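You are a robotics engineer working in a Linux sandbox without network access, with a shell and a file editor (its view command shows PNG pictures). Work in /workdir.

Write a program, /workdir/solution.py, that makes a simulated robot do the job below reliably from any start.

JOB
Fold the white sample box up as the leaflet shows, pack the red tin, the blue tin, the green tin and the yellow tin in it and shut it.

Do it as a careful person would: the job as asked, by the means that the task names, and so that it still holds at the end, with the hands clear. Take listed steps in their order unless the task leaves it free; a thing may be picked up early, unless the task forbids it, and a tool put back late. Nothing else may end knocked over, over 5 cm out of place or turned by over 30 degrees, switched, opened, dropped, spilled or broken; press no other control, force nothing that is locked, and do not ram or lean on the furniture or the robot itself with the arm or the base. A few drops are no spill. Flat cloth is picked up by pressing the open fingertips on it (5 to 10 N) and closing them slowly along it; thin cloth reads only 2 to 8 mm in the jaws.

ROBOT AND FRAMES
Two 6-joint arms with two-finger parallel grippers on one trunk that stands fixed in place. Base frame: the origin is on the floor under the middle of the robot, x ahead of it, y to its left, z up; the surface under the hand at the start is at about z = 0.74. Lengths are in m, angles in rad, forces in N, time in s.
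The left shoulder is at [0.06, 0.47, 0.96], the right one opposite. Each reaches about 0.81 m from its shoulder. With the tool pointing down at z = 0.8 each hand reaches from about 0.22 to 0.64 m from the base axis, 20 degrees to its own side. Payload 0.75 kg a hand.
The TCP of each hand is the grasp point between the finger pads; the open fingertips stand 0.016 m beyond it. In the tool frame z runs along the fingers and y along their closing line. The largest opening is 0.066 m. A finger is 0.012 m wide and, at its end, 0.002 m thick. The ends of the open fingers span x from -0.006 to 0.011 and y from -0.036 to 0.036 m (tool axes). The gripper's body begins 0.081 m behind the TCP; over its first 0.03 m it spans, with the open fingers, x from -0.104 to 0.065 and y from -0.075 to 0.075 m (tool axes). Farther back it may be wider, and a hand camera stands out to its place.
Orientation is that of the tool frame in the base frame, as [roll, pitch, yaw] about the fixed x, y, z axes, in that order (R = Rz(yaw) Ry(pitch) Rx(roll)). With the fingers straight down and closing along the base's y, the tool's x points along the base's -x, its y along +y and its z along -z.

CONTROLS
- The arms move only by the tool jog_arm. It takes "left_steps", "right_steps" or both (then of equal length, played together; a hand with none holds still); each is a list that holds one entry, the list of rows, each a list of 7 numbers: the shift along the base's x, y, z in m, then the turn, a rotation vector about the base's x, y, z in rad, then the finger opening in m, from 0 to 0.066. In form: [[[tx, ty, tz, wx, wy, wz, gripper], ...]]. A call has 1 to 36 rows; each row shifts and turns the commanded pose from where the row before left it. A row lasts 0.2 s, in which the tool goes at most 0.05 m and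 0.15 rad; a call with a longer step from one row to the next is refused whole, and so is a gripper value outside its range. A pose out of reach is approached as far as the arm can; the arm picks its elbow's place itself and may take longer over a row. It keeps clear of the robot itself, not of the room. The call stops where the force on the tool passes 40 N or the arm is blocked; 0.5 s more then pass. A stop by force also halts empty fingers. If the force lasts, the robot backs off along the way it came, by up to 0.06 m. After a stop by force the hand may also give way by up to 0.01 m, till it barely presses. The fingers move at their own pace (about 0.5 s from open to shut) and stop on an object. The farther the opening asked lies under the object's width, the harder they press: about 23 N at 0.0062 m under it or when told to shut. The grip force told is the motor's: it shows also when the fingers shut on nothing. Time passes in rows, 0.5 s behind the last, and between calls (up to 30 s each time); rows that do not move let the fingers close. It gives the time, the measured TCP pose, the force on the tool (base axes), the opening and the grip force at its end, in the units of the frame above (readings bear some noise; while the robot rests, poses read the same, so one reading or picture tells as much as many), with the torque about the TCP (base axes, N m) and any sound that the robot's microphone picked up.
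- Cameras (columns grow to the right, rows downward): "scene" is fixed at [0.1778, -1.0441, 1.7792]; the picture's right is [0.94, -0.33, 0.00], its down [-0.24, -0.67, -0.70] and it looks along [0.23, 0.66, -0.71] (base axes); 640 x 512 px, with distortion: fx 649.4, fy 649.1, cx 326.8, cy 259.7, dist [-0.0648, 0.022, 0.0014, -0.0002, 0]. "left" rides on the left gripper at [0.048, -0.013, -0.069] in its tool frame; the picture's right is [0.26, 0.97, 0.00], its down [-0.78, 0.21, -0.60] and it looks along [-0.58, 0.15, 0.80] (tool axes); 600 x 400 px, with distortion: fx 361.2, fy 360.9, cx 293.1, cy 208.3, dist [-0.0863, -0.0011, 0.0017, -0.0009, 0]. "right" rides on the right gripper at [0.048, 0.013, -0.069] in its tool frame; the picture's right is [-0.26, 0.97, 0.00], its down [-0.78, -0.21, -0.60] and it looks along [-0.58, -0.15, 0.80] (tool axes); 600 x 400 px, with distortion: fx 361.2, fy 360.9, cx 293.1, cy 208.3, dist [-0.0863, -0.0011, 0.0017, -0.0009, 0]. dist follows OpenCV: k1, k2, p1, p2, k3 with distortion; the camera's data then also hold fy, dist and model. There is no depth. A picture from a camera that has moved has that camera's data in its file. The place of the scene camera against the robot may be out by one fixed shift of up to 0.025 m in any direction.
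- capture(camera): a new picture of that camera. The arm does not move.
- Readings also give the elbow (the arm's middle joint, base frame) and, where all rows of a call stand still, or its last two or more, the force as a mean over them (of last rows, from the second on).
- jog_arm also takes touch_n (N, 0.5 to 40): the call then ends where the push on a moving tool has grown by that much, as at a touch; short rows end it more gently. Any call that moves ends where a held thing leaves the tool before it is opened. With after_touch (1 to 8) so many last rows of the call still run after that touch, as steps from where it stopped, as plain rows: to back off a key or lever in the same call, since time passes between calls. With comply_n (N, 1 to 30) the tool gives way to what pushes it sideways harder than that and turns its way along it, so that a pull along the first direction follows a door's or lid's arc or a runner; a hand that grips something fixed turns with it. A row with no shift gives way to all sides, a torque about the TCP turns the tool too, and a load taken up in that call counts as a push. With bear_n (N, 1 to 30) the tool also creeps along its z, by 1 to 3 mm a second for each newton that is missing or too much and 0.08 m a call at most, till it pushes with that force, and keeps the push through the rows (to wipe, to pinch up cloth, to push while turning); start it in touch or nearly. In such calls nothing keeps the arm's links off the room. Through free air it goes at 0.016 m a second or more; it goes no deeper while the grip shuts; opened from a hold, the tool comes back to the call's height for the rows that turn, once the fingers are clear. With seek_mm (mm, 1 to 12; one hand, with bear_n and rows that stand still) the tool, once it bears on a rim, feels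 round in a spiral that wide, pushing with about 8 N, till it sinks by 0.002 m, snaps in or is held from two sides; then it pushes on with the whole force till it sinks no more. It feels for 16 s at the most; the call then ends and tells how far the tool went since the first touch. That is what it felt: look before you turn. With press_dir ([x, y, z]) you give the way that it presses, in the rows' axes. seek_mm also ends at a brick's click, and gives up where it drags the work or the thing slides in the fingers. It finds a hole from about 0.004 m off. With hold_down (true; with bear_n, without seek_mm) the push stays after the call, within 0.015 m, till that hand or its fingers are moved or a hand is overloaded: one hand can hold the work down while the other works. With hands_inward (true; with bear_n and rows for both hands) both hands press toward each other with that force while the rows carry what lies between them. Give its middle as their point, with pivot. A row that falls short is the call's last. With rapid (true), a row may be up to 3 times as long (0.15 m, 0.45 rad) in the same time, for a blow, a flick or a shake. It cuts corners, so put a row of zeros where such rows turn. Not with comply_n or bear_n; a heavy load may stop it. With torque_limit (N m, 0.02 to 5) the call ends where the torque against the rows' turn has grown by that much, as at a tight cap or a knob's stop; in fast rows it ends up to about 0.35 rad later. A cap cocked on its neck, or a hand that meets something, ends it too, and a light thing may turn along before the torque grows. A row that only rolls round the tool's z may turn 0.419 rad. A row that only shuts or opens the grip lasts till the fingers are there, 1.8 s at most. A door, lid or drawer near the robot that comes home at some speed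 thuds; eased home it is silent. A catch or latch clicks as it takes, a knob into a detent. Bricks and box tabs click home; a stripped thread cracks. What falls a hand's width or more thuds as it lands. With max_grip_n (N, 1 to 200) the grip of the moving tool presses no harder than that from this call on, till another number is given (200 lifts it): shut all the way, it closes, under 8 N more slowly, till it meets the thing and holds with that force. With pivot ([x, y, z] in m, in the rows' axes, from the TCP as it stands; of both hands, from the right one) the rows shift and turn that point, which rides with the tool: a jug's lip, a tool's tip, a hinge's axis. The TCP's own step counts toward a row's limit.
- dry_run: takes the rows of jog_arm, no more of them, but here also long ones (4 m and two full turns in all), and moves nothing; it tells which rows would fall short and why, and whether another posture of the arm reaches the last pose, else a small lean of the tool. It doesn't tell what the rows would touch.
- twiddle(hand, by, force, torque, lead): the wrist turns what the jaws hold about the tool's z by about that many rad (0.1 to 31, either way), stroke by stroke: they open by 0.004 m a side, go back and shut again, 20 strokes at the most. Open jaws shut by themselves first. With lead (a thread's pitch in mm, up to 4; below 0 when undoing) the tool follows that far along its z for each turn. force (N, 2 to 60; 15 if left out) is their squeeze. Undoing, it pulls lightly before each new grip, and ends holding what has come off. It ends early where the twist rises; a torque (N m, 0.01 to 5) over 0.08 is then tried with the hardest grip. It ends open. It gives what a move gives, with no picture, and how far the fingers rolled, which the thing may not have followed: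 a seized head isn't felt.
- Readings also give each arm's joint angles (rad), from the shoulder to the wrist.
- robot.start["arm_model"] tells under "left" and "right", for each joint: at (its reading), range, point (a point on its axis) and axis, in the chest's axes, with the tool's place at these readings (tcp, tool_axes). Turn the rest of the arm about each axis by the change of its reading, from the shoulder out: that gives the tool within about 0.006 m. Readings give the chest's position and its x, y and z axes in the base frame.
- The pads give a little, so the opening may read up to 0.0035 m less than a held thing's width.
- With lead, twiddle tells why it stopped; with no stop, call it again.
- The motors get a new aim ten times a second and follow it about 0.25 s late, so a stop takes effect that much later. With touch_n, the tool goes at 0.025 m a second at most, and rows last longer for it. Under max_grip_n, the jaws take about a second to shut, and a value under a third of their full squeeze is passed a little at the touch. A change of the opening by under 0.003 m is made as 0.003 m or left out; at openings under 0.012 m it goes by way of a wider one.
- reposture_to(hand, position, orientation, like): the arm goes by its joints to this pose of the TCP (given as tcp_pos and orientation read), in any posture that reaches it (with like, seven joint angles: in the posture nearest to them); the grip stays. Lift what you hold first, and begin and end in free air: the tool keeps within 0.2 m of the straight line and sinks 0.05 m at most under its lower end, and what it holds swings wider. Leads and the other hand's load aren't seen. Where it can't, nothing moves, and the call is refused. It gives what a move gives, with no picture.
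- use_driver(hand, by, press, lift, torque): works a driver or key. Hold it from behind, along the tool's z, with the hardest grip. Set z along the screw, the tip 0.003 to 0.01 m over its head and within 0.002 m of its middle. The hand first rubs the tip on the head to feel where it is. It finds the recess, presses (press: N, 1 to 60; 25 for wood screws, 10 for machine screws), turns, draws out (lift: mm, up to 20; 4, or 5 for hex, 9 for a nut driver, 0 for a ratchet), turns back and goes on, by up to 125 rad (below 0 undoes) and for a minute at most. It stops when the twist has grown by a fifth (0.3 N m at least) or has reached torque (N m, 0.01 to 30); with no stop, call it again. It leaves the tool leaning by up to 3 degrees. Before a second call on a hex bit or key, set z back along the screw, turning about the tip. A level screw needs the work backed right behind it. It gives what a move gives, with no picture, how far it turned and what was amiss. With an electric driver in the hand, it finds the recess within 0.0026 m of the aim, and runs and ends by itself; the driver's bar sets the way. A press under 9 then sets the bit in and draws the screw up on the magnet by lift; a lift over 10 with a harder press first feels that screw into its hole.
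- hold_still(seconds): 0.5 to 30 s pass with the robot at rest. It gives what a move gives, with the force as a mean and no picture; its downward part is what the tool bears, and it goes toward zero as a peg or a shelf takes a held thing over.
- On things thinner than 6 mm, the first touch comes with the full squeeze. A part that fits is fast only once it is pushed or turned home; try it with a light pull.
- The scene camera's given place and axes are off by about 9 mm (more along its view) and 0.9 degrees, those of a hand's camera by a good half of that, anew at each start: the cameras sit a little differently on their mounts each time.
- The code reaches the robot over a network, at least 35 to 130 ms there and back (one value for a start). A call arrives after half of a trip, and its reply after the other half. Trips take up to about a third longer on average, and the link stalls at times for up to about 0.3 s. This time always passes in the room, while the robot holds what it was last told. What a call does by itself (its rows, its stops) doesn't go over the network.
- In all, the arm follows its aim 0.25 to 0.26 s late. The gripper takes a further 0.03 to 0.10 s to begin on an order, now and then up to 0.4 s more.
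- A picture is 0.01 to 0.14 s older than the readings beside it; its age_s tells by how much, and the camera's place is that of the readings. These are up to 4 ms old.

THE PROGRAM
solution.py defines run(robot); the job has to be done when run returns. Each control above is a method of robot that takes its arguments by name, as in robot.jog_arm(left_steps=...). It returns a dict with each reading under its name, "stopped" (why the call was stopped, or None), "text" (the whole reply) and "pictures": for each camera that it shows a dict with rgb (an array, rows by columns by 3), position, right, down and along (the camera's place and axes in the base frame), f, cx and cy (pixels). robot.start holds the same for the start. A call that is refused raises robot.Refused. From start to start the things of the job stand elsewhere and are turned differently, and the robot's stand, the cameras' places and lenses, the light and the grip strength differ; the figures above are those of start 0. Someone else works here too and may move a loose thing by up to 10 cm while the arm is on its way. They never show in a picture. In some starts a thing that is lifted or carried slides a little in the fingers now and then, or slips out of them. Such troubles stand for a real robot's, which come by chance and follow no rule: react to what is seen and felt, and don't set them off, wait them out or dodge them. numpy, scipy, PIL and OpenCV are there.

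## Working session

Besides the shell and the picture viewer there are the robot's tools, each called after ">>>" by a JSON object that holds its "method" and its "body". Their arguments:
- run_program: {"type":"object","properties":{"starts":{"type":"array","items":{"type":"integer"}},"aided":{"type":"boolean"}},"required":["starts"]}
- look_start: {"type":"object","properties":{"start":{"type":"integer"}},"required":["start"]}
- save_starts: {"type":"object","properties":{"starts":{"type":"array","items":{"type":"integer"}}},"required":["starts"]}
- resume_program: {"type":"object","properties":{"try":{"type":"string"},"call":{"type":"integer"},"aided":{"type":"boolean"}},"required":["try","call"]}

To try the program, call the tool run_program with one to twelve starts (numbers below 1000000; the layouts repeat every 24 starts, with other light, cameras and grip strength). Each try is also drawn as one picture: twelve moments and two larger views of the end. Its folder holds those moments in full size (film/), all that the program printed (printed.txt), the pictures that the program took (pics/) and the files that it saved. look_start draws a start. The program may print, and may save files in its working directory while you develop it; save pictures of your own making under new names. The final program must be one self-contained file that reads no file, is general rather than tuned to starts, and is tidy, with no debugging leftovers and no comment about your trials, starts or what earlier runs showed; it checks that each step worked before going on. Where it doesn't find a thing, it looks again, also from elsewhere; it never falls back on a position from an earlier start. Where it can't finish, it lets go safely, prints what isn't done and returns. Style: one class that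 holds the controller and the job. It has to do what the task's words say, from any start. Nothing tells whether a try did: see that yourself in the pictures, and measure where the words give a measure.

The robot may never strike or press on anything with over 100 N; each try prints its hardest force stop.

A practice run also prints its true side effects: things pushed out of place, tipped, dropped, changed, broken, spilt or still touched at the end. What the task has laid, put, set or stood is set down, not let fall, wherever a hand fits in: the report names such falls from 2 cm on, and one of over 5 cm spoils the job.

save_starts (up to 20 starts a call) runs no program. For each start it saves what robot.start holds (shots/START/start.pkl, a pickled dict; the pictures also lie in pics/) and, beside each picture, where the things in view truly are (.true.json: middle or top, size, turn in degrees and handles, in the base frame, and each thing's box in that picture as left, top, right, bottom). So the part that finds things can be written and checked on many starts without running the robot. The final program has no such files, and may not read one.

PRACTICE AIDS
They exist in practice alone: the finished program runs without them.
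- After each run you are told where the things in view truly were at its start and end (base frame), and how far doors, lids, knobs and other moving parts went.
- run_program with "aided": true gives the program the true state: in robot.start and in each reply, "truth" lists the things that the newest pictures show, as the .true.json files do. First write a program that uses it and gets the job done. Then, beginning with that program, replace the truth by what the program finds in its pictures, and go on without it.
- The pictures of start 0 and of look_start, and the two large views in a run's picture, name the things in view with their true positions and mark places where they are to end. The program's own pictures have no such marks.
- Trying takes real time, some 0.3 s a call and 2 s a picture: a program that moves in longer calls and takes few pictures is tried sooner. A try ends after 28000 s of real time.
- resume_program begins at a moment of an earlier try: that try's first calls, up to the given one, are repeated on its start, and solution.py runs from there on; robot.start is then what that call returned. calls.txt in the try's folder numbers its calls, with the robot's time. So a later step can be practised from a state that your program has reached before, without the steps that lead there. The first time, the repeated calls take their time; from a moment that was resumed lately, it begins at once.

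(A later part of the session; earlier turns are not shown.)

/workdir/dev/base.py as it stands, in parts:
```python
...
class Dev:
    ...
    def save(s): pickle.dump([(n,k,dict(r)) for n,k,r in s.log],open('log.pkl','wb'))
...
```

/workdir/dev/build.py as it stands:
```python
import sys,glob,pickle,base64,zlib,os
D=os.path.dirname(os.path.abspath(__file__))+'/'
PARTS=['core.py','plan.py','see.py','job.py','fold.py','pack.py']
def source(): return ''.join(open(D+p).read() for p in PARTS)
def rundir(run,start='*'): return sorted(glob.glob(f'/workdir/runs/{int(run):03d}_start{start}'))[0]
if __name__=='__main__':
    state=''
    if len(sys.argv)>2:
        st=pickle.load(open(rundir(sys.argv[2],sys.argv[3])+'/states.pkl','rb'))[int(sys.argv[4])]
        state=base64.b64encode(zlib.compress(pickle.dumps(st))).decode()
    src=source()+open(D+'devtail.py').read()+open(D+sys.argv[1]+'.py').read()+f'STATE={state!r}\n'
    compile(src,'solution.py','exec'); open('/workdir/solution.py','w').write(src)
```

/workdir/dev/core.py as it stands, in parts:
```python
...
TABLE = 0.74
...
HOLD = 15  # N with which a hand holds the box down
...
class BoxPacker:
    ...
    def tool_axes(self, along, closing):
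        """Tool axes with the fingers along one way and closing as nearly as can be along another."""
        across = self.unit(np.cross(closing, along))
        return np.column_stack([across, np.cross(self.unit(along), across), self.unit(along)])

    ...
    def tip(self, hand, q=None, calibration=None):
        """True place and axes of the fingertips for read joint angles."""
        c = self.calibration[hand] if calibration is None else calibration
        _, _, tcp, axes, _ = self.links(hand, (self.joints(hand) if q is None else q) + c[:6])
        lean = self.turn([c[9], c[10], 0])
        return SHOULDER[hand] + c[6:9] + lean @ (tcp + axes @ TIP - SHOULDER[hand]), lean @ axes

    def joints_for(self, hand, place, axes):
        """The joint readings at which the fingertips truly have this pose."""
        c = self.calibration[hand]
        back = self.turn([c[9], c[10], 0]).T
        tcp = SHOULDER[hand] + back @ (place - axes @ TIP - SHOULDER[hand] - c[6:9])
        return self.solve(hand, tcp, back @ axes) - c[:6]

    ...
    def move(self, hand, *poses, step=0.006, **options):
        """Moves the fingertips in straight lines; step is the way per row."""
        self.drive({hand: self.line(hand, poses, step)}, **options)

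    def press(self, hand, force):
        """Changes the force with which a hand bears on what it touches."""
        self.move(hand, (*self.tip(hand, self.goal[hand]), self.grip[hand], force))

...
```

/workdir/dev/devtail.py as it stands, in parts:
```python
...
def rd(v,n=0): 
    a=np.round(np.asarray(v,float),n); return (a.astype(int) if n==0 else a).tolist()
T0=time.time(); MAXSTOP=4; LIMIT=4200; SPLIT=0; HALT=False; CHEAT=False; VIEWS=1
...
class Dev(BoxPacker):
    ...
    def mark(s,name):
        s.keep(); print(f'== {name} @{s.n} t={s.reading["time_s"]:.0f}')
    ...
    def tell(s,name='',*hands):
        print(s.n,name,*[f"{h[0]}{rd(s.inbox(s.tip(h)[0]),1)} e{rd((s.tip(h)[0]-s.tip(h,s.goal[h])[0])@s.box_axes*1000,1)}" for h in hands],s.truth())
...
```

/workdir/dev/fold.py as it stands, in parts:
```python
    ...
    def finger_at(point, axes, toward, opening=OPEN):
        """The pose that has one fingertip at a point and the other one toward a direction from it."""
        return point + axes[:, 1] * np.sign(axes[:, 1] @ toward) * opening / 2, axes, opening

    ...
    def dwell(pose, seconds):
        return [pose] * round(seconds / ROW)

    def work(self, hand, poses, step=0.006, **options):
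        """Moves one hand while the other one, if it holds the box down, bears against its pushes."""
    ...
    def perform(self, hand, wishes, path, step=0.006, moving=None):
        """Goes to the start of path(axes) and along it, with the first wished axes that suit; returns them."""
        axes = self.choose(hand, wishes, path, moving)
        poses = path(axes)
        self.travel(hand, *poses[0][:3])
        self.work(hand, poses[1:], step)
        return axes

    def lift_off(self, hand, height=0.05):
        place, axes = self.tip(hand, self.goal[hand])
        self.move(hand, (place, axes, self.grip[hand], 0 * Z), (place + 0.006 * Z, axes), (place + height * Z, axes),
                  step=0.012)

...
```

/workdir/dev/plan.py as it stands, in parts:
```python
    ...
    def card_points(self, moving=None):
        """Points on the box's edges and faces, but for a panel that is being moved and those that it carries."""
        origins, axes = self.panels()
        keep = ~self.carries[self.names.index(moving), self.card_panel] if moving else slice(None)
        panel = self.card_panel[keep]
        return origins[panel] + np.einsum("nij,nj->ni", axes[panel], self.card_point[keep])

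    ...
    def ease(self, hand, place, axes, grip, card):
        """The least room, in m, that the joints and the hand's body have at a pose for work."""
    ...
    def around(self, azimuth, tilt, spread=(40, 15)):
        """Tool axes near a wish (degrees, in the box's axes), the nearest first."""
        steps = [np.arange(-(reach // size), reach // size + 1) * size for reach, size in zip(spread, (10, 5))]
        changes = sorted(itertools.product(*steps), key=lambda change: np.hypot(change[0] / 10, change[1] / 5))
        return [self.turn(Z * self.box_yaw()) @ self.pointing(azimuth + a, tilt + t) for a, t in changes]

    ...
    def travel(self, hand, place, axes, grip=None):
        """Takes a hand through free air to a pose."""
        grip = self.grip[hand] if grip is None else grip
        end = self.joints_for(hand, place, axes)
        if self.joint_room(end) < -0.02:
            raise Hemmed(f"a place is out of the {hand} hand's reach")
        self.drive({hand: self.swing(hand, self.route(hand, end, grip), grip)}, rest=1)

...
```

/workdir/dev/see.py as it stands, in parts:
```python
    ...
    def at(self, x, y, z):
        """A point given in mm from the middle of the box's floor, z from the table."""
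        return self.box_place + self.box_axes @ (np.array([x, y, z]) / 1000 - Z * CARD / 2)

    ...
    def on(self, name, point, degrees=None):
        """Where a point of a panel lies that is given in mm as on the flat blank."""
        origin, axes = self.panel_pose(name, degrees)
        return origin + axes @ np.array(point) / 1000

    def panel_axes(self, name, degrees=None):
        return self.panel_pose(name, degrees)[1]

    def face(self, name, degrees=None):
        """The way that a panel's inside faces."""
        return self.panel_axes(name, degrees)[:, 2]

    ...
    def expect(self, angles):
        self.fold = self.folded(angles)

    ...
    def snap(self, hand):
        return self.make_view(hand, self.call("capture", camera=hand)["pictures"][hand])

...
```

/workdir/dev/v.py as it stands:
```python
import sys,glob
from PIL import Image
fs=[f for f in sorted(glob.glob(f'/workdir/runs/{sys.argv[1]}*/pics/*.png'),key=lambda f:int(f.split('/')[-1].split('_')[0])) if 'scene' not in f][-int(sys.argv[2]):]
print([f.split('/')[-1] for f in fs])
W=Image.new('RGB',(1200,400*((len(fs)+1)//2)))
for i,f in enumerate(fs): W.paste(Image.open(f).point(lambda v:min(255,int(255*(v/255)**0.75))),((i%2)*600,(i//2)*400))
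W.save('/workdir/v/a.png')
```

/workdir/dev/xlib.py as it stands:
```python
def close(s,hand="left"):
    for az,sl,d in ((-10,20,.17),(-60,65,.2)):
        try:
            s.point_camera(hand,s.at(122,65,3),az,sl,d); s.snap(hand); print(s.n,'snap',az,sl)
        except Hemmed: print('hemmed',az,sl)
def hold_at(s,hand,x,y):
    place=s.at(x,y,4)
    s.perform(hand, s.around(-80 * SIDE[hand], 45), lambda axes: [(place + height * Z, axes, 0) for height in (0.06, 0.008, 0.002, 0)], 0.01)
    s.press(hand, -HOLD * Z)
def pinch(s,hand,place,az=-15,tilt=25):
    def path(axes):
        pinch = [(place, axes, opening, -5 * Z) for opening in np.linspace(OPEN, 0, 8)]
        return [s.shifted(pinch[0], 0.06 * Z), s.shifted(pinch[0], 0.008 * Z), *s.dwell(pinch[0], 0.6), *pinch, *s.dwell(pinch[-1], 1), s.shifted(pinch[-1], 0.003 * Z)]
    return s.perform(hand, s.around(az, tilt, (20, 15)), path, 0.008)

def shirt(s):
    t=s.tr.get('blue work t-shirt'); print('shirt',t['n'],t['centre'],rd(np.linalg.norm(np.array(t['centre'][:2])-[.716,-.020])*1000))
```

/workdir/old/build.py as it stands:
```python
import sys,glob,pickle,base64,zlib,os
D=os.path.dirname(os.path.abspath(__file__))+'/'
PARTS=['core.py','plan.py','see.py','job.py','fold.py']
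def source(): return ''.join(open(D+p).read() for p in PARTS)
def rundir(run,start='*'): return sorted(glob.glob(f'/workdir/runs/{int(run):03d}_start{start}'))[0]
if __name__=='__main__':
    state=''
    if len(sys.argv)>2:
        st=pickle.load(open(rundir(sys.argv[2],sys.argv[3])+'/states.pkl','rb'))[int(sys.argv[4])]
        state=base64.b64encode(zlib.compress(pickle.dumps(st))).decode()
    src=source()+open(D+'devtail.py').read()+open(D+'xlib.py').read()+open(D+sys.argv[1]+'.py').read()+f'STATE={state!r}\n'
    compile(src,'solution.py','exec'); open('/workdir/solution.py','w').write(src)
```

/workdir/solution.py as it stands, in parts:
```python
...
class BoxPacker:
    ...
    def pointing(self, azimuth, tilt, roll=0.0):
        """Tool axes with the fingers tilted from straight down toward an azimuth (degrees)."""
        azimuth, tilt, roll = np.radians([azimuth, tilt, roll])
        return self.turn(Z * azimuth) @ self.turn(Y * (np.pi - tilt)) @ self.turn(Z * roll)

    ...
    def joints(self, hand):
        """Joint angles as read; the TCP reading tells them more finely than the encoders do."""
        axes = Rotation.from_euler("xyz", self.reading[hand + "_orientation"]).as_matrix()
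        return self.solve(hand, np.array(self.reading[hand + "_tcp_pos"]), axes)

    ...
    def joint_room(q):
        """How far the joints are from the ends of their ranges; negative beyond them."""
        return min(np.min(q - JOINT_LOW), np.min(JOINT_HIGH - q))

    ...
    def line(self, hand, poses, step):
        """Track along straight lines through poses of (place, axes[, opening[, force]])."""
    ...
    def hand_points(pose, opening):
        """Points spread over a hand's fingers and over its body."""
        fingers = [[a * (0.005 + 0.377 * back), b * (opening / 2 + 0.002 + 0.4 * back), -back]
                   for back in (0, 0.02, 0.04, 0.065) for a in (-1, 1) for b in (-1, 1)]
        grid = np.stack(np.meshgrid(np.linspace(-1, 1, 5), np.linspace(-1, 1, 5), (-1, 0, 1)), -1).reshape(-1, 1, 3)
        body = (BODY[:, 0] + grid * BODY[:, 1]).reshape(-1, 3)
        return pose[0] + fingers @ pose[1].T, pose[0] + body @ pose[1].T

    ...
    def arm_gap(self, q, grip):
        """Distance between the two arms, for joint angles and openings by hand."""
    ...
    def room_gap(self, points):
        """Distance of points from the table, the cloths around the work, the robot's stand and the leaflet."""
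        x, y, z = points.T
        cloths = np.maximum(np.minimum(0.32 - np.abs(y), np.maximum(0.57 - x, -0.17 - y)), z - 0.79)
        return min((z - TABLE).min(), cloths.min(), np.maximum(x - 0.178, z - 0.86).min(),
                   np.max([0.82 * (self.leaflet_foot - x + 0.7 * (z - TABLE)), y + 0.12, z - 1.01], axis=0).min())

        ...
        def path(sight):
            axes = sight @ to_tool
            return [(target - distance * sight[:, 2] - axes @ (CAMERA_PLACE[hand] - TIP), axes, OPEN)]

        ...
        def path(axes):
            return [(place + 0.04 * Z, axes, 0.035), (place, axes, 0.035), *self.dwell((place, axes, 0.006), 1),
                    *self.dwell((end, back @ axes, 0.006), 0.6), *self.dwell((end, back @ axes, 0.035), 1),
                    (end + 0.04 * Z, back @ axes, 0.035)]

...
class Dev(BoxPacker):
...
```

View /workdir/v/a.png

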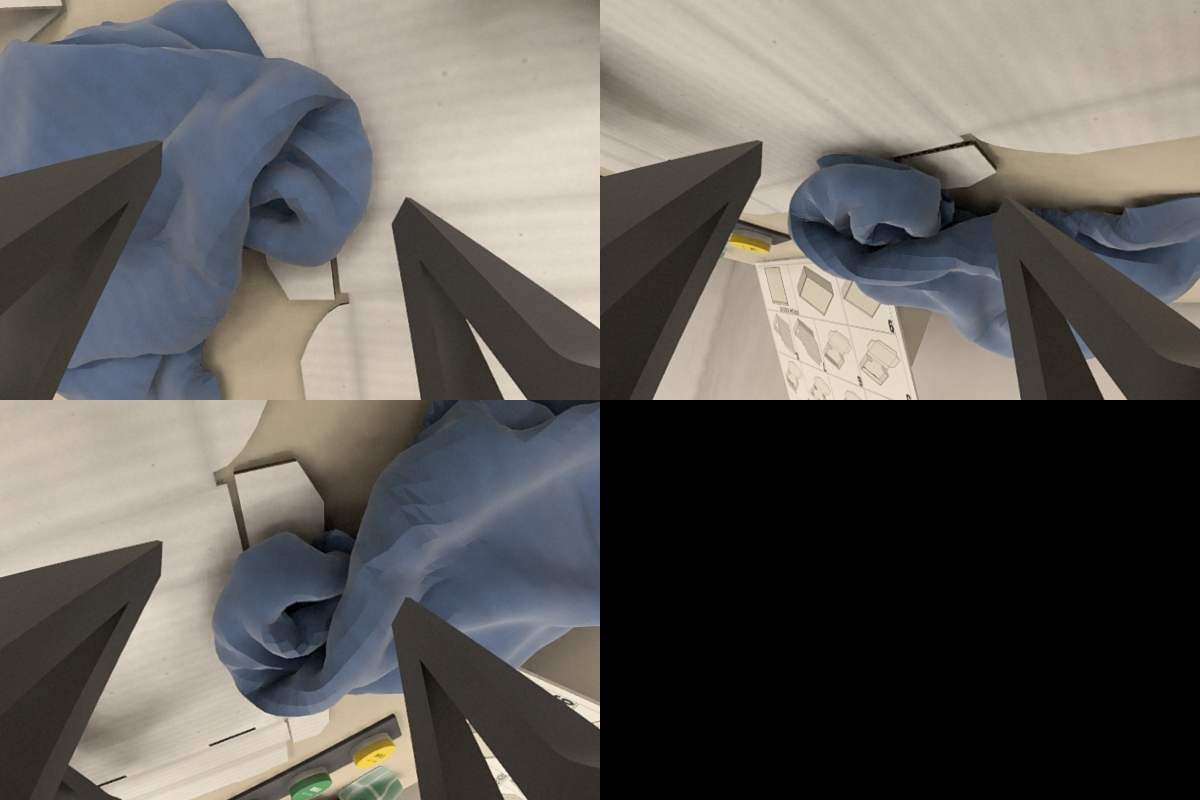

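```bash
cd /workdir && python3 - <<'E'
src=open('dev/xlib.py').read()
src+='''
def exp(s):
    global LIMIT; LIMIT=2400
    name,hand="back ear right","left"; bx,by,_=s.box_axes.T; inward=-by
    a0=s.tip(hand,s.goal[hand])[1]; s.expect({name:97})
    def tool(angle): 
        up=s.panel_axes(name,angle)[:,1]
        return s.tool_axes(0.45*bx-up,s.face(name,angle)*np.sign(a0[:,1]@s.face(name,97)))
    def outer(axes,opening,y=113,angle=97): return (*s.finger_at(s.on(name,(105,y,-1.5),angle),axes,inward,opening),2*s.face(name,angle))
    def gripped(angle,shift=0,force=0): return (s.on(name,(105,113,0),angle)+shift*bx,tool(angle),0,force*bx)
    print('ease',rd(s.ease(hand,*gripped(97)[:3],s.card_points(name))*1000),rd(s.joints_for(hand,*gripped(97)[:2]),2))
    s.work(hand,[outer(a0,0.036),outer(tool(97),0.026),outer(tool(97),0.012),*s.dwell(gripped(97),1)],0.008)
    s.tell('gripped','left'); print(s.reading['left_grip_width'],round(time.time()-T0)); s.snap('left'); s.mark('gripped')
    s.lift_off("right",0.04)
    place=s.at(158,52,0); place[2]=TABLE+0.005
    s.perform("right",s.around(60,50,(30,10)),lambda axes:[(place+h*Z,axes,0) for h in (0.05,0.01,0.002,0)],0.01)
    s.press("right",-HOLD*Z); s.tell('pressed','left','right'); s.snap('left'); s.mark('pressed')
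    for shift,force in((-.008,-3),(-.016,-6),(-.024,-9),(-.032,-12),(-.04,-12)):
        now=(s.tip(hand)[0]-gripped(97)[0])@bx
        s.work(hand,s.dwell(gripped(97,max(shift,now-0.01),force),0.6))
        s.tell(f'pull {force}','left','right'); print(s.reading['left_grip_width'],s.reading['left_wrist_force'],round(time.time()-T0)); s.snap('left')
'''
open('dev/xl.py','w').write(src)
E
python3 dev/build.py xl 83 26 74 && echo built
```

```text
built
```

>>> {"method": "resume_program", "body": {"try": "083_start26", "call": 74, "aided": true}}

```text
start 26: the program ran to its end; ended at 210 s after 3 calls; force stops 0; side effects: sample box right back ear is still touched; picture: runs/090_start26/film.png
truly, at the start (base frame, m): white sample box middle [0.471, -0.059, 0.745], turned -4.0 degrees; red tin middle [0.319, -0.265, 0.754], turned -101.0 degrees; white sample box inside top [0.471, -0.057, 0.747], turned -4.0 degrees; blue tin middle [0.397, -0.264, 0.754], turned -92.0 degrees; green tin middle [0.475, -0.263, 0.754], turned -83.0 degrees; yellow tin middle [0.553, -0.262, 0.754], turned -74.0 degrees; tin carrier middle [0.436, -0.264, 0.743], turned -89.0 degrees; green cloth middle [0.46, -0.464, 0.758], its own corners [[0.438, -0.356, 0.741], [0.443, -0.473, 0.745], [0.451, -0.629, 0.741], [0.55, -0.395, 0.741]], 38% lying open; white sample box inner wall middle [0.46, -0.205, 0.746], turned to 0.3 degrees (shut 90.0, open 0.0); white sample box wall top middle [0.462, -0.183, 0.746], turned to 0.4 degrees (shut 90.0, open 0.0); white sample box left front ear middle [0.353, -0.153, 0.742], turned to 0.6 degrees (shut 90.0, open 0.0); white sample box front wall middle [0.464, -0.16, 0.745], turned to 0.8 degrees (shut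 90.0, open 0.0); white sample box left side middle [0.36, -0.051, 0.742], turned to 0.0 degrees (shut 90.0, open 0.0); white sample box left back ear middle [0.368, 0.05, 0.743], turned to -0.0 degrees (shut 90.0, open 0.0); white sample box right front ear middle [0.574, -0.169, 0.748], turned to -0.0 degrees (shut 90.0, open 0.0); white sample box left lid wing middle [0.385, 0.148, 0.742], turned to 0.1 degrees (shut 90.0, open 0.0)
truly, at the end (base frame, m): white sample box middle [0.415, -0.008, 0.742], turned -3.0 degrees; red tin middle [0.319, -0.265, 0.754], turned -101.0 degrees; white sample box inside top [0.415, -0.007, 0.743], turned -3.0 degrees; blue tin middle [0.397, -0.264, 0.754], turned -92.0 degrees; green tin middle [0.475, -0.263, 0.754], turned -83.0 degrees; yellow tin middle [0.553, -0.262, 0.754], turned -74.0 degrees; white sample box right back ear middle [0.529, 0.061, 0.765], turned to 95.4 degrees (shut 90.0, open 0.0); white sample box right side middle [0.526, -0.015, 0.743], turned to 2.7 degrees (shut 90.0, open 0.0); white sample box left side middle [0.304, -0.002, 0.742], turned to 0.4 degrees (shut 90.0, open 0.0); white sample box back wall middle [0.421, 0.093, 0.742], turned to -0.0 degrees (shut 90.0, open 0.0); white sample box left back ear middle [0.31, 0.099, 0.742], turned to -0.0 degrees (shut 90.0, open 0.0); white sample box front wall middle [0.409, -0.109, 0.742], turned to 0.6 degrees (shut 90.0, open 0.0); white sample box right lid wing middle [0.528, 0.185, 0.742], turned to 0.3 degrees (shut 90.0, open 0.0); white sample box left front ear middle [0.298, -0.104, 0.742], turned to 0.6 degrees (shut 90.0, open 0.0); white sample box lid middle [0.426, 0.189, 0.742], turned to -0.0 degrees (shut 90.0, open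 0.0); white sample box inner wall middle [0.406, -0.155, 0.743], turned to 1.0 degrees (shut 90.0, open 0.0)
truly, parts that move: white sample box inner wall turns from 90 (shut) to 0 (open) degrees: 0.3 at the start, 0.3 to 1 on the way, 1 at the end; white sample box wall top turns from 90 (shut) to 0 (open) degrees: 0.4 at the start, 0.4 to 0.9 on the way, 0.9 at the end; white sample box left front ear turns from 90 (shut) to 0 (open) degrees: 0.6 at the start, 0.6 to 0.7 on the way, 0.6 at the end; white sample box front wall turns from 90 (shut) to 0 (open) degrees: 0.8 at the start, 0.6 to 0.8 on the way, 0.6 at the end; white sample box left side turns from 90 (shut) to 0 (open) degrees: 0 at the start, 0 to 0.4 on the way, 0.4 at the end; white sample box left back ear turns from 90 (shut) to 0 (open) degrees: -0 at the start, -0 to -0 on the way, -0 at the end; white sample box right front ear turns from 90 (shut) to 0 (open) degrees: -0 at the start, -0 to 0.7 on the way, 0.7 at the end; white sample box left lid wing turns from 90 (shut) to 0 (open) degrees: 0.1 at the start, 0.1 to 0.1 on the way, 0.1 at the end
ease -7 [-0.85, 0.99, 0.92, 0.44, 1.04, -1.02]
75 gripped l[105.3, 70.8, 41.8] e[0.1, -3.2, 5.9] box [414, -8, 741] y-3 t0 inner?=1 wL?=1 beR=98 sR=3
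0.0018 156
== gripped @76 t=208
  why (joints, room, card, arm): [131, 6, 41, 116, 0, 111, -1, 16, -13] at [0, 3, 3, 3, 3, 3, 3, 3, 0]
  why (joints, room, card, arm): [131, 6, 42, 111, -1, 48, -22, -16, -14] at [0, 3, 3, 3, 3, 0, 3, 3, 0]
Traceback (most recent call last): 2044, in run 2079, in exp 1106, in perform 1994, in choose 426, in choose
<run_path>.Hemmed: the right hand has no room for its work

 0@0 1@31
77  box [415, -8, 742] y-3 t0 inner=1 wL?=1 beR=95 sR=3
== end @77 t=210
```

```bash
cd /workdir && python3 dev/v.py 090 1 && python3 - <<'E'
from PIL import Image
a=Image.open('v/a.png').crop((0,0,600,400)); b=Image.open('runs/090_start26/film.png').crop((70,600,570,1000))
W=Image.new('RGB',(1100,400)); W.paste(a,(0,0)); W.paste(b,(600,0)); W.save('v/a.png')
E
sed -n 1,22p dev/plan.py
```

```text
['101_left.png']

    # ------------------------------------------------------------------ keeping clear

    def hand_distance(self, points, pose, opening):
        """Least distances of points from a hand's fingers and from its body."""
        local = (points - pose[0]) @ pose[1]
        x, y, back = np.abs(local[:, 0]), np.abs(local[:, 1]) - opening / 2, -local[:, 2]
        fingers = np.max([-back, back - 0.09, 0.936 * (x - 0.005 - 0.377 * back), x - 0.03,
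                          0.92 * (y - 0.002 - 0.42 * back), y - 0.028, -y], axis=0)
        beyond = np.abs(local[:, None] - BODY[:, 0]) - BODY[:, 1]
        body = np.linalg.norm(np.maximum(beyond, 0), axis=2) + np.minimum(beyond.max(2), 0)
        return fingers.min(), body.min()

    @staticmethod
    def hand_points(pose, opening):
        """Points spread over a hand's fingers and over its body."""
        fingers = [[a * (0.005 + 0.377 * back), b * (opening / 2 + 0.002 + 0.4 * back), -back]
                   for back in (0, 0.02, 0.04, 0.065) for a in (-1, 1) for b in (-1, 1)]
        grid = np.stack(np.meshgrid(np.linspace(-1, 1, 5), np.linspace(-1, 1, 5), (-1, 0, 1)), -1).reshape(-1, 1, 3)
        body = (BODY[:, 0] + grid * BODY[:, 1]).reshape(-1, 3)
        return pose[0] + fingers @ pose[1].T, pose[0] + body @ pose[1].T
```

View /workdir/v/a.png

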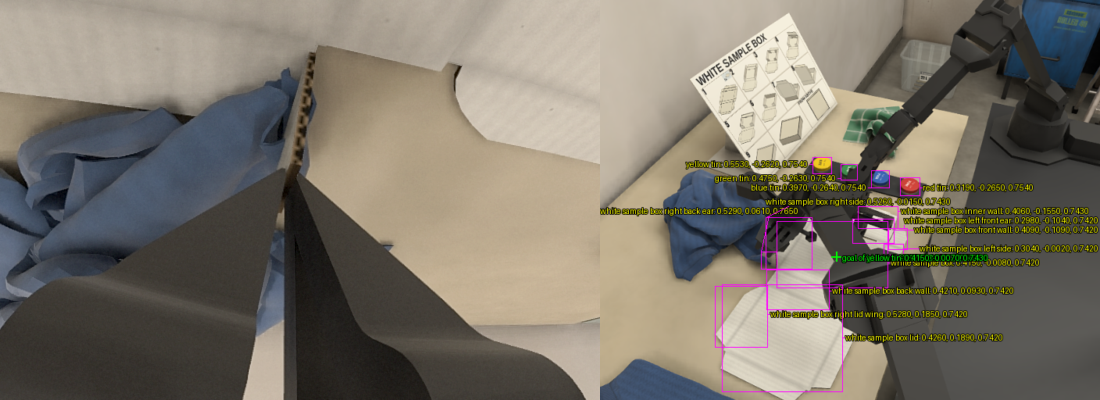

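```bash
cd /workdir && python3 dev/build.py xl 90 26 77 && cat > /tmp/s.py <<'E'
import sys; sys.path.insert(0,'/workdir')
exec(open('/workdir/solution.py').read())
class R: start={}
s=Dev(R)
card=s.card_points(); out=[]
for x,y in((158,52),(170,45),(185,35)):
  place=s.at(x,y,0); place[2]=TABLE+0.005
  best=[]
  for az in range(40,125,10):
    for tilt in range(35,70,5):
      for roll in range(-180,180,30):
        A=s.pointing(az,tilt,roll)
        e=min(s.ease("right",place+h*Z,A,0,card) for h in (0,0.03))
        best.append((round(e*1000),az,tilt,roll))
  print(x,y,sorted(best)[::-1][:6])
E
python3 /tmp/s.py
```

```text
158 52 [(-2, 60, 55, 60), (-2, 60, 55, -120), (-3, 70, 40, 150), (-4, 70, 50, -120), (-5, 70, 55, -120), (-5, 60, 40, -150)]
170 45 [(1, 60, 50, 60), (-1, 70, 65, 90), (-2, 60, 55, 60), (-2, 60, 45, 60), (-2, 60, 45, -120), (-3, 70, 45, 90)]
185 35 [(3, 60, 45, 90), (1, 50, 40, 150), (0, 70, 50, -150), (0, 60, 45, -120), (-1, 70, 65, -90), (-1, 70, 50, -180)]
```

```bash
cd /workdir && cat > /tmp/s.py <<'E'
import sys; sys.path.insert(0,'/workdir')
exec(open('/workdir/solution.py').read())
class R: start={}
s=Dev(R)
card=s.card_points(); out=[]
for x,y in((158,52),(170,40),(175,25),(185,20)):
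  place=s.at(x,y,0); place[2]=TABLE+0.005
  best=[]
  for az in range(30,125,10):
    for tilt in range(35,70,5):
      for roll in range(-180,180,30):
        A=s.pointing(az,tilt,roll); T=[]
        for h in (0,0.02):
          q=s.joints_for("right",place+h*Z,A); body=s.hand_points((place+h*Z,A),0)[1]
          T.append([150*s.joint_room(q),1000*(body[:,2].min()-TABLE-0.005),1000*s.arm_gap({"right":q,"left":s.joints("left")},{"right":0,"left":0}),1000*s.room_gap(body)+20])
        T=np.min(T,0); best.append((round(T.min()),az,tilt,roll,rd(T)))
  print(x,y,sorted(best)[::-1][:4])
E
python3 /tmp/s.py
```

```text
158 52 [(0, 70, 50, 60, [4, 3, 0, 13]), (0, 70, 50, -120, [7, 0, 0, 16]), (-3, 70, 45, 60, [1, 12, -3, 12]), (-3, 70, 40, 150, [-3, 0, -3, -1])]
170 40 [(6, 60, 45, 60, [9, 12, 6, 20]), (3, 60, 50, 60, [11, 3, 5, 21]), (1, 70, 50, 90, [3, 1, 5, 16]), (1, 70, 50, 60, [3, 3, 12, 1])]
175 25 [(12, 60, 45, 60, [14, 12, 13, 16]), (12, 60, 40, -120, [12, 21, 12, 19]), (9, 60, 40, 60, [9, 22, 13, 15]), (5, 70, 45, 90, [5, 11, 12, 23])]
185 20 [(11, 60, 45, 90, [11, 11, 11, 23]), (9, 60, 40, -120, [9, 21, 18, 9]), (7, 60, 45, 60, [11, 12, 23, 7]), (7, 50, 45, 60, [7, 12, 12, 26])]
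```

```bash
cd /workdir && python3 - <<'E'
src=open('dev/xlib.py').read()
src+='''
def exp(s):
    global LIMIT; LIMIT=2400
    name,hand="back ear right","left"; bx,by,_=s.box_axes.T
    p0,a0=s.tip(hand,s.goal[hand])
    place=s.at(174,28,0); place[2]=TABLE+0.005; A=s.pointing(60,45,60)
    s.travel("right",place+0.05*Z-0.05*A[:,2],A,0)
    s.move("right",(place+0.025*Z,A,0),(place,A,0),step=0.01)
    s.press("right",-HOLD*Z); s.tell('pressed','left','right'); s.snap('left'); s.mark('pressed')
    for force in(3,6,9,12,15,15):
        now=(s.tip(hand)[0]-p0)@bx
        if now<-0.05: break
        s.work(hand,s.dwell((p0+(now-0.008)*bx+0.003*Z,a0,0,-force*bx),0.6))
        s.tell(f'pull {force}','left','right'); print(s.reading['left_grip_width'],s.reading['left_wrist_force'],round(time.time()-T0)); s.snap('left')
'''
open('dev/xl.py','w').write(src)
E
python3 dev/build.py xl 90 26 77 && echo built
```

```text
built
```

>>> {"method": "resume_program", "body": {"try": "090_start26", "call": 77, "aided": true}}

```text
start 26: the program ran to its end; ended at 210 s after 0 calls; force stops 0; side effects: sample box right back ear is still touched; picture: runs/091_start26/film.png
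truly, at the start (base frame, m): white sample box middle [0.471, -0.059, 0.745], turned -4.0 degrees; red tin middle [0.319, -0.265, 0.754], turned -101.0 degrees; white sample box inside top [0.471, -0.057, 0.747], turned -4.0 degrees; blue tin middle [0.397, -0.264, 0.754], turned -92.0 degrees; green tin middle [0.475, -0.263, 0.754], turned -83.0 degrees; yellow tin middle [0.553, -0.262, 0.754], turned -74.0 degrees; tin carrier middle [0.436, -0.264, 0.743], turned -89.0 degrees; green cloth middle [0.46, -0.464, 0.758], its own corners [[0.438, -0.356, 0.741], [0.443, -0.473, 0.745], [0.451, -0.629, 0.741], [0.55, -0.395, 0.741]], 38% lying open; white sample box inner wall middle [0.46, -0.205, 0.746], turned to 0.3 degrees (shut 90.0, open 0.0); white sample box wall top middle [0.462, -0.183, 0.746], turned to 0.4 degrees (shut 90.0, open 0.0); white sample box left front ear middle [0.353, -0.153, 0.742], turned to 0.6 degrees (shut 90.0, open 0.0); white sample box front wall middle [0.464, -0.16, 0.745], turned to 0.8 degrees (shut 90.0, open 0.0); white sample box left side middle [0.36, -0.051, 0.742], turned to 0.0 degrees (shut 90.0, open 0.0); white sample box left back ear middle [0.368, 0.05, 0.743], turned to -0.0 degrees (shut 90.0, open 0.0); white sample box right front ear middle [0.574, -0.169, 0.748], turned to -0.0 degrees (shut 90.0, open 0.0); white sample box left lid wing middle [0.385, 0.148, 0.742], turned to 0.1 degrees (shut 90.0, open 0.0)
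truly, at the end (base frame, m): white sample box middle [0.415, -0.008, 0.742], turned -3.0 degrees; red tin middle [0.319, -0.265, 0.754], turned -101.0 degrees; white sample box inside top [0.415, -0.007, 0.743], turned -3.0 degrees; blue tin middle [0.397, -0.264, 0.754], turned -92.0 degrees; green tin middle [0.475, -0.263, 0.754], turned -83.0 degrees; yellow tin middle [0.553, -0.262, 0.754], turned -74.0 degrees; white sample box right back ear middle [0.529, 0.061, 0.765], turned to 95.4 degrees (shut 90.0, open 0.0); white sample box right side middle [0.526, -0.015, 0.743], turned to 2.7 degrees (shut 90.0, open 0.0); white sample box left side middle [0.304, -0.002, 0.742], turned to 0.4 degrees (shut 90.0, open 0.0); white sample box back wall middle [0.421, 0.093, 0.742], turned to -0.0 degrees (shut 90.0, open 0.0); white sample box left back ear middle [0.31, 0.099, 0.742], turned to -0.0 degrees (shut 90.0, open 0.0); white sample box front wall middle [0.409, -0.109, 0.742], turned to 0.6 degrees (shut 90.0, open 0.0); white sample box right lid wing middle [0.528, 0.185, 0.742], turned to 0.3 degrees (shut 90.0, open 0.0); white sample box left front ear middle [0.298, -0.104, 0.742], turned to 0.6 degrees (shut 90.0, open 0.0); white sample box lid middle [0.426, 0.189, 0.742], turned to -0.0 degrees (shut 90.0, open 0.0); white sample box inner wall middle [0.406, -0.155, 0.743], turned to 1.0 degrees (shut 90.0, open 0.0)
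truly, parts that move: white sample box inner wall turns from 90 (shut) to 0 (open) degrees: 0.3 at the start, 0.3 to 1 on the way, 1 at the end; white sample box wall top turns from 90 (shut) to 0 (open) degrees: 0.4 at the start, 0.4 to 0.9 on the way, 0.9 at the end; white sample box left front ear turns from 90 (shut) to 0 (open) degrees: 0.6 at the start, 0.6 to 0.7 on the way, 0.6 at the end; white sample box front wall turns from 90 (shut) to 0 (open) degrees: 0.8 at the start, 0.6 to 0.8 on the way, 0.6 at the end; white sample box left side turns from 90 (shut) to 0 (open) degrees: 0 at the start, 0 to 0.4 on the way, 0.4 at the end; white sample box left back ear turns from 90 (shut) to 0 (open) degrees: -0 at the start, -0 to -0 on the way, -0 at the end; white sample box right front ear turns from 90 (shut) to 0 (open) degrees: -0 at the start, -0 to -0 on the way, -0 at the end; white sample box left lid wing turns from 90 (shut) to 0 (open) degrees: 0.1 at the start, 0.1 to 0.1 on the way, 0.1 at the end
Traceback (most recent call last): 2044, in run 2070, in exp 463, in travel 454, in route
<run_path>.Hemmed: no free way for the right hand

 0@0 1@31
77  box [415, -8, 742] y-3 t0 inner=1 wL?=1 beR=95 sR=3
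== end @77 t=210
```

```bash
cd /workdir && python3 - <<'E'
src=open('dev/xl.py').read()
src=src.replace('''    s.travel("right",place+0.05*Z-0.05*A[:,2],A,0)
    s.move("right",(place+0.025*Z,A,0),(place,A,0),step=0.01)
''','''    s.move("right",*way(s),step=0.012)
''').replace('def exp(s):','''def way(s):
    place=s.at(174,28,0); place[2]=TABLE+0.005; A=s.pointing(60,45,60); p,a=s.tip("right",s.goal["right"])
    return [(p-0.10*Y+0.02*Z,a,0),(np.array([.46,-.10,.82]),s.pointing(60,35,60 if a[:,0]@s.pointing(60,35,0)[:,0]>0 else 90),0),(place+0.05*Z-0.06*Y-0.03*X,A,0),(place+0.025*Z-0.01*Y,A,0),(place,A,0)]
def exp(s):''')
open('dev/xl.py','w').write(src)
E
python3 dev/build.py xl 90 26 77 && cat > /tmp/s.py <<'E'
exec(open('/workdir/solution.py').read())
class R: start={}
s=Dev(R)
for q,g,f in s.line("right",way(s),0.012)[::2]:
    pose=s.tip("right",q); body=s.hand_points(pose,0)[1]
    print(rd(pose[0]*1000),rd(q,2),rd([150*s.joint_room(q),1000*s.arm_gap({"right":q,"left":s.joints("left")},{"right":0,"left":0}),1000*s.room_gap(body)]))
E
python3 /tmp/s.py
```

```text
[370, 8, 784] [0.83, 0.69, 1.61, 1.08, 0.44, -1.61] [29, 3, 75]
[370, -14, 789] [0.8, 0.64, 1.69, 1.14, 0.45, -1.7] [30, 9, 79]
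[370, -36, 793] [0.76, 0.59, 1.77, 1.19, 0.46, -1.78] [31, 20, 84]
[370, -58, 797] [0.73, 0.55, 1.84, 1.22, 0.47, -1.85] [33, 41, 88]
[370, -81, 802] [0.68, 0.5, 1.9, 1.24, 0.49, -1.91] [36, 62, 92]
[385, -84, 805] [0.67, 0.5, 1.9, 1.27, 0.45, -1.71] [30, 63, 88]
[400, -87, 808] [0.66, 0.5, 1.88, 1.26, 0.41, -1.47] [24, 69, 91]
[415, -90, 811] [0.65, 0.5, 1.86, 1.21, 0.37, -1.18] [18, 75, 96]
[430, -94, 814] [0.65, 0.5, 1.83, 1.09, 0.34, -0.82] [13, 58, 97]
[445, -97, 817] [0.65, 0.51, 1.79, 0.9, 0.32, -0.4] [11, 65, 95]
[460, -100, 820] [0.64, 0.52, 1.73, 0.67, 0.34, 0.05] [13, 74, 97]
[479, -89, 814] [0.63, 0.58, 1.66, 0.76, 0.33, -0.04] [12, 61, 92]
[498, -79, 809] [0.61, 0.64, 1.58, 0.84, 0.33, -0.13] [12, 48, 74]
[518, -68, 803] [0.6, 0.71, 1.5, 0.92, 0.33, -0.2] [12, 35, 55]
[537, -57, 798] [0.59, 0.78, 1.41, 0.98, 0.34, -0.26] [13, 26, 36]
[551, -44, 791] [0.6, 0.85, 1.31, 0.96, 0.35, -0.23] [15, 24, 26]
[561, -27, 782] [0.61, 0.92, 1.19, 0.86, 0.37, -0.11] [18, 25, 18]
[571, -10, 774] [0.62, 1.0, 1.05, 0.76, 0.4, 0.01] [23, 23, 9]
[576, 1, 762] [0.64, 1.07, 0.95, 0.7, 0.42, 0.07] [21, 17, -3]
[576, 8, 745] [0.64, 1.12, 0.9, 0.7, 0.41, 0.08] [13, 12, -3]
```

>>> {"method": "resume_program", "body": {"try": "090_start26", "call": 77, "aided": true}}

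```text
start 26: the program ran to its end; ended at 228 s after 12 calls; force stops 0; side effects: sample box right back ear is still touched; shirt is still touched; picture: runs/092_start26/film.png
truly, at the start (base frame, m): white sample box middle [0.471, -0.059, 0.745], turned -4.0 degrees; red tin middle [0.319, -0.265, 0.754], turned -101.0 degrees; white sample box inside top [0.471, -0.057, 0.747], turned -4.0 degrees; blue tin middle [0.397, -0.264, 0.754], turned -92.0 degrees; green tin middle [0.475, -0.263, 0.754], turned -83.0 degrees; yellow tin middle [0.553, -0.262, 0.754], turned -74.0 degrees; tin carrier middle [0.436, -0.264, 0.743], turned -89.0 degrees; green cloth middle [0.46, -0.464, 0.758], its own corners [[0.438, -0.356, 0.741], [0.443, -0.473, 0.745], [0.451, -0.629, 0.741], [0.55, -0.395, 0.741]], 38% lying open; white sample box inner wall middle [0.46, -0.205, 0.746], turned to 0.3 degrees (shut 90.0, open 0.0); white sample box wall top middle [0.462, -0.183, 0.746], turned to 0.4 degrees (shut 90.0, open 0.0); white sample box left front ear middle [0.353, -0.153, 0.742], turned to 0.6 degrees (shut 90.0, open 0.0); white sample box front wall middle [0.464, -0.16, 0.745], turned to 0.8 degrees (shut 90.0, open 0.0); white sample box left side middle [0.36, -0.051, 0.742], turned to 0.0 degrees (shut 90.0, open 0.0); white sample box left back ear middle [0.368, 0.05, 0.743], turned to -0.0 degrees (shut 90.0, open 0.0); white sample box right front ear middle [0.574, -0.169, 0.748], turned to -0.0 degrees (shut 90.0, open 0.0); white sample box left lid wing middle [0.385, 0.148, 0.742], turned to 0.1 degrees (shut 90.0, open 0.0)
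truly, at the end (base frame, m): white sample box middle [0.361, -0.012, 0.742], turned -4.0 degrees; red tin middle [0.319, -0.265, 0.754], turned -101.0 degrees; blue tin middle [0.397, -0.264, 0.754], turned -92.0 degrees; green tin middle [0.475, -0.263, 0.754], turned -83.0 degrees; yellow tin middle [0.553, -0.262, 0.754], turned -74.0 degrees; white sample box right back ear middle [0.475, 0.055, 0.766], turned to 96.8 degrees (shut 90.0, open 0.0); white sample box right side middle [0.472, -0.02, 0.744], turned to 5.9 degrees (shut 90.0, open 0.0); blue work t-shirt middle [0.694, -0.002, 0.77], its own corners (two of the hem, then the upper outer ends) [[0.78, -0.004, 0.741], [0.546, 0.018, 0.746], [0.542, 0.072, 0.75], [0.706, 0.037, 0.741]], the middle of its top edge [0.663, 0.101, 0.743], 15% lying open; white sample box back wall middle [0.369, 0.089, 0.741], turned to 0.0 degrees (shut 90.0, open 0.0); white sample box right lid wing middle [0.477, 0.18, 0.742], turned to 0.3 degrees (shut 90.0, open 0.0); white sample box lid middle [0.375, 0.184, 0.742], turned to -0.0 degrees (shut 90.0, open 0.0); white sample box front wall middle [0.354, -0.113, 0.742], turned to 0.2 degrees (shut 90.0, open 0.0); white sample box left back ear middle [0.258, 0.096, 0.742], turned to -0.0 degrees (shut 90.0, open 0.0); white sample box wall top middle [0.352, -0.136, 0.742], turned to 0.9 degrees (shut 90.0, open 0.0); white sample box left lid wing middle [0.274, 0.194, 0.742], turned to 1.2 degrees (shut 90.0, open 0.0); white sample box inner wall middle [0.351, -0.159, 0.743], turned to 1.0 degrees (shut 90.0, open 0.0)
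truly, parts that move: white sample box inner wall turns from 90 (shut) to 0 (open) degrees: 0.3 at the start, 0.3 to 1 on the way, 1 at the end; white sample box wall top turns from 90 (shut) to 0 (open) degrees: 0.4 at the start, 0.4 to 0.9 on the way, 0.9 at the end; white sample box left front ear turns from 90 (shut) to 0 (open) degrees: 0.6 at the start, 0.6 to 0.7 on the way, 0.6 at the end; white sample box front wall turns from 90 (shut) to 0 (open) degrees: 0.8 at the start, 0.2 to 0.8 on the way, 0.2 at the end; white sample box left side turns from 90 (shut) to 0 (open) degrees: 0 at the start, 0 to 0.4 on the way, 0.4 at the end; white sample box left back ear turns from 90 (shut) to 0 (open) degrees: -0 at the start, -0 to -0 on the way, -0 at the end; white sample box right front ear turns from 90 (shut) to 0 (open) degrees: -0 at the start, -0 to 0.7 on the way, 0.7 at the end; white sample box left lid wing turns from 90 (shut) to 0 (open) degrees: 0.1 at the start, 0.1 to 1.2 on the way, 1.2 at the end
80 pressed l[106.7, 72.6, 43.7] e[1.5, -1.4, 7.8] r[175.0, 26.9, 3.0] e[1.0, -1.1, -3.1] box [415, -8, 742] y-3 t1 inner?=1 wL?=1 beR=95 sR=2
== pressed @81 t=221
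82 pull 3 l[97.4, 71.0, 42.4] e[-1.4, -3.1, 3.6] r[175.3, 27.1, 3.1] e[1.4, -0.9, -3.0] box [405, -9, 742] y-3 t0 inner?=1 wL?=1 beR=95 sR=2
0.0018 [16.4, -19.3, -2.4] 198
84 pull 6 l[84.3, 68.9, 41.8] e[-5.1, -5.2, 3.0] r[175.7, 27.0, 2.9] e[1.7, -1.0, -3.2] box [392, -10, 742] y-3 t0 inner?=1 wL?=1 beR=96 sR=2
0.0018 [16.8, -18.3, -2.6] 243
86 pull 9 l[71.8, 67.5, 42.5] e[-4.4, -6.6, 3.6] r[176.5, 27.5, 3.0] e[2.5, -0.5, -3.1] box [380, -12, 742] y-3 t0 inner?=1 wL?=1 beR=96 sR=3
0.0018 [16.5, -14.6, -3.7] 284
88 pull 12 l[51.8, 64.0, 42.8] e[-12.0, -10.1, 3.9] r[180.4, 24.6, 3.2] e[6.4, -3.4, -2.9] box [361, -12, 742] y-4 t0 inner?=1 wL?=1 beR=97 sR=6
0.0018 [15.2, -15.9, -0.1] 323
 0@0 1@31
89  box [361, -12, 742] y-4 t0 inner?=1 wL?=1 beR=97 sR=6
== end @89 t=227
```

```bash
cd /workdir && python3 dev/v.py 092 5
```

```text
['108_left.png', '110_left.png', '112_left.png', '114_left.png', '116_left.png']
```

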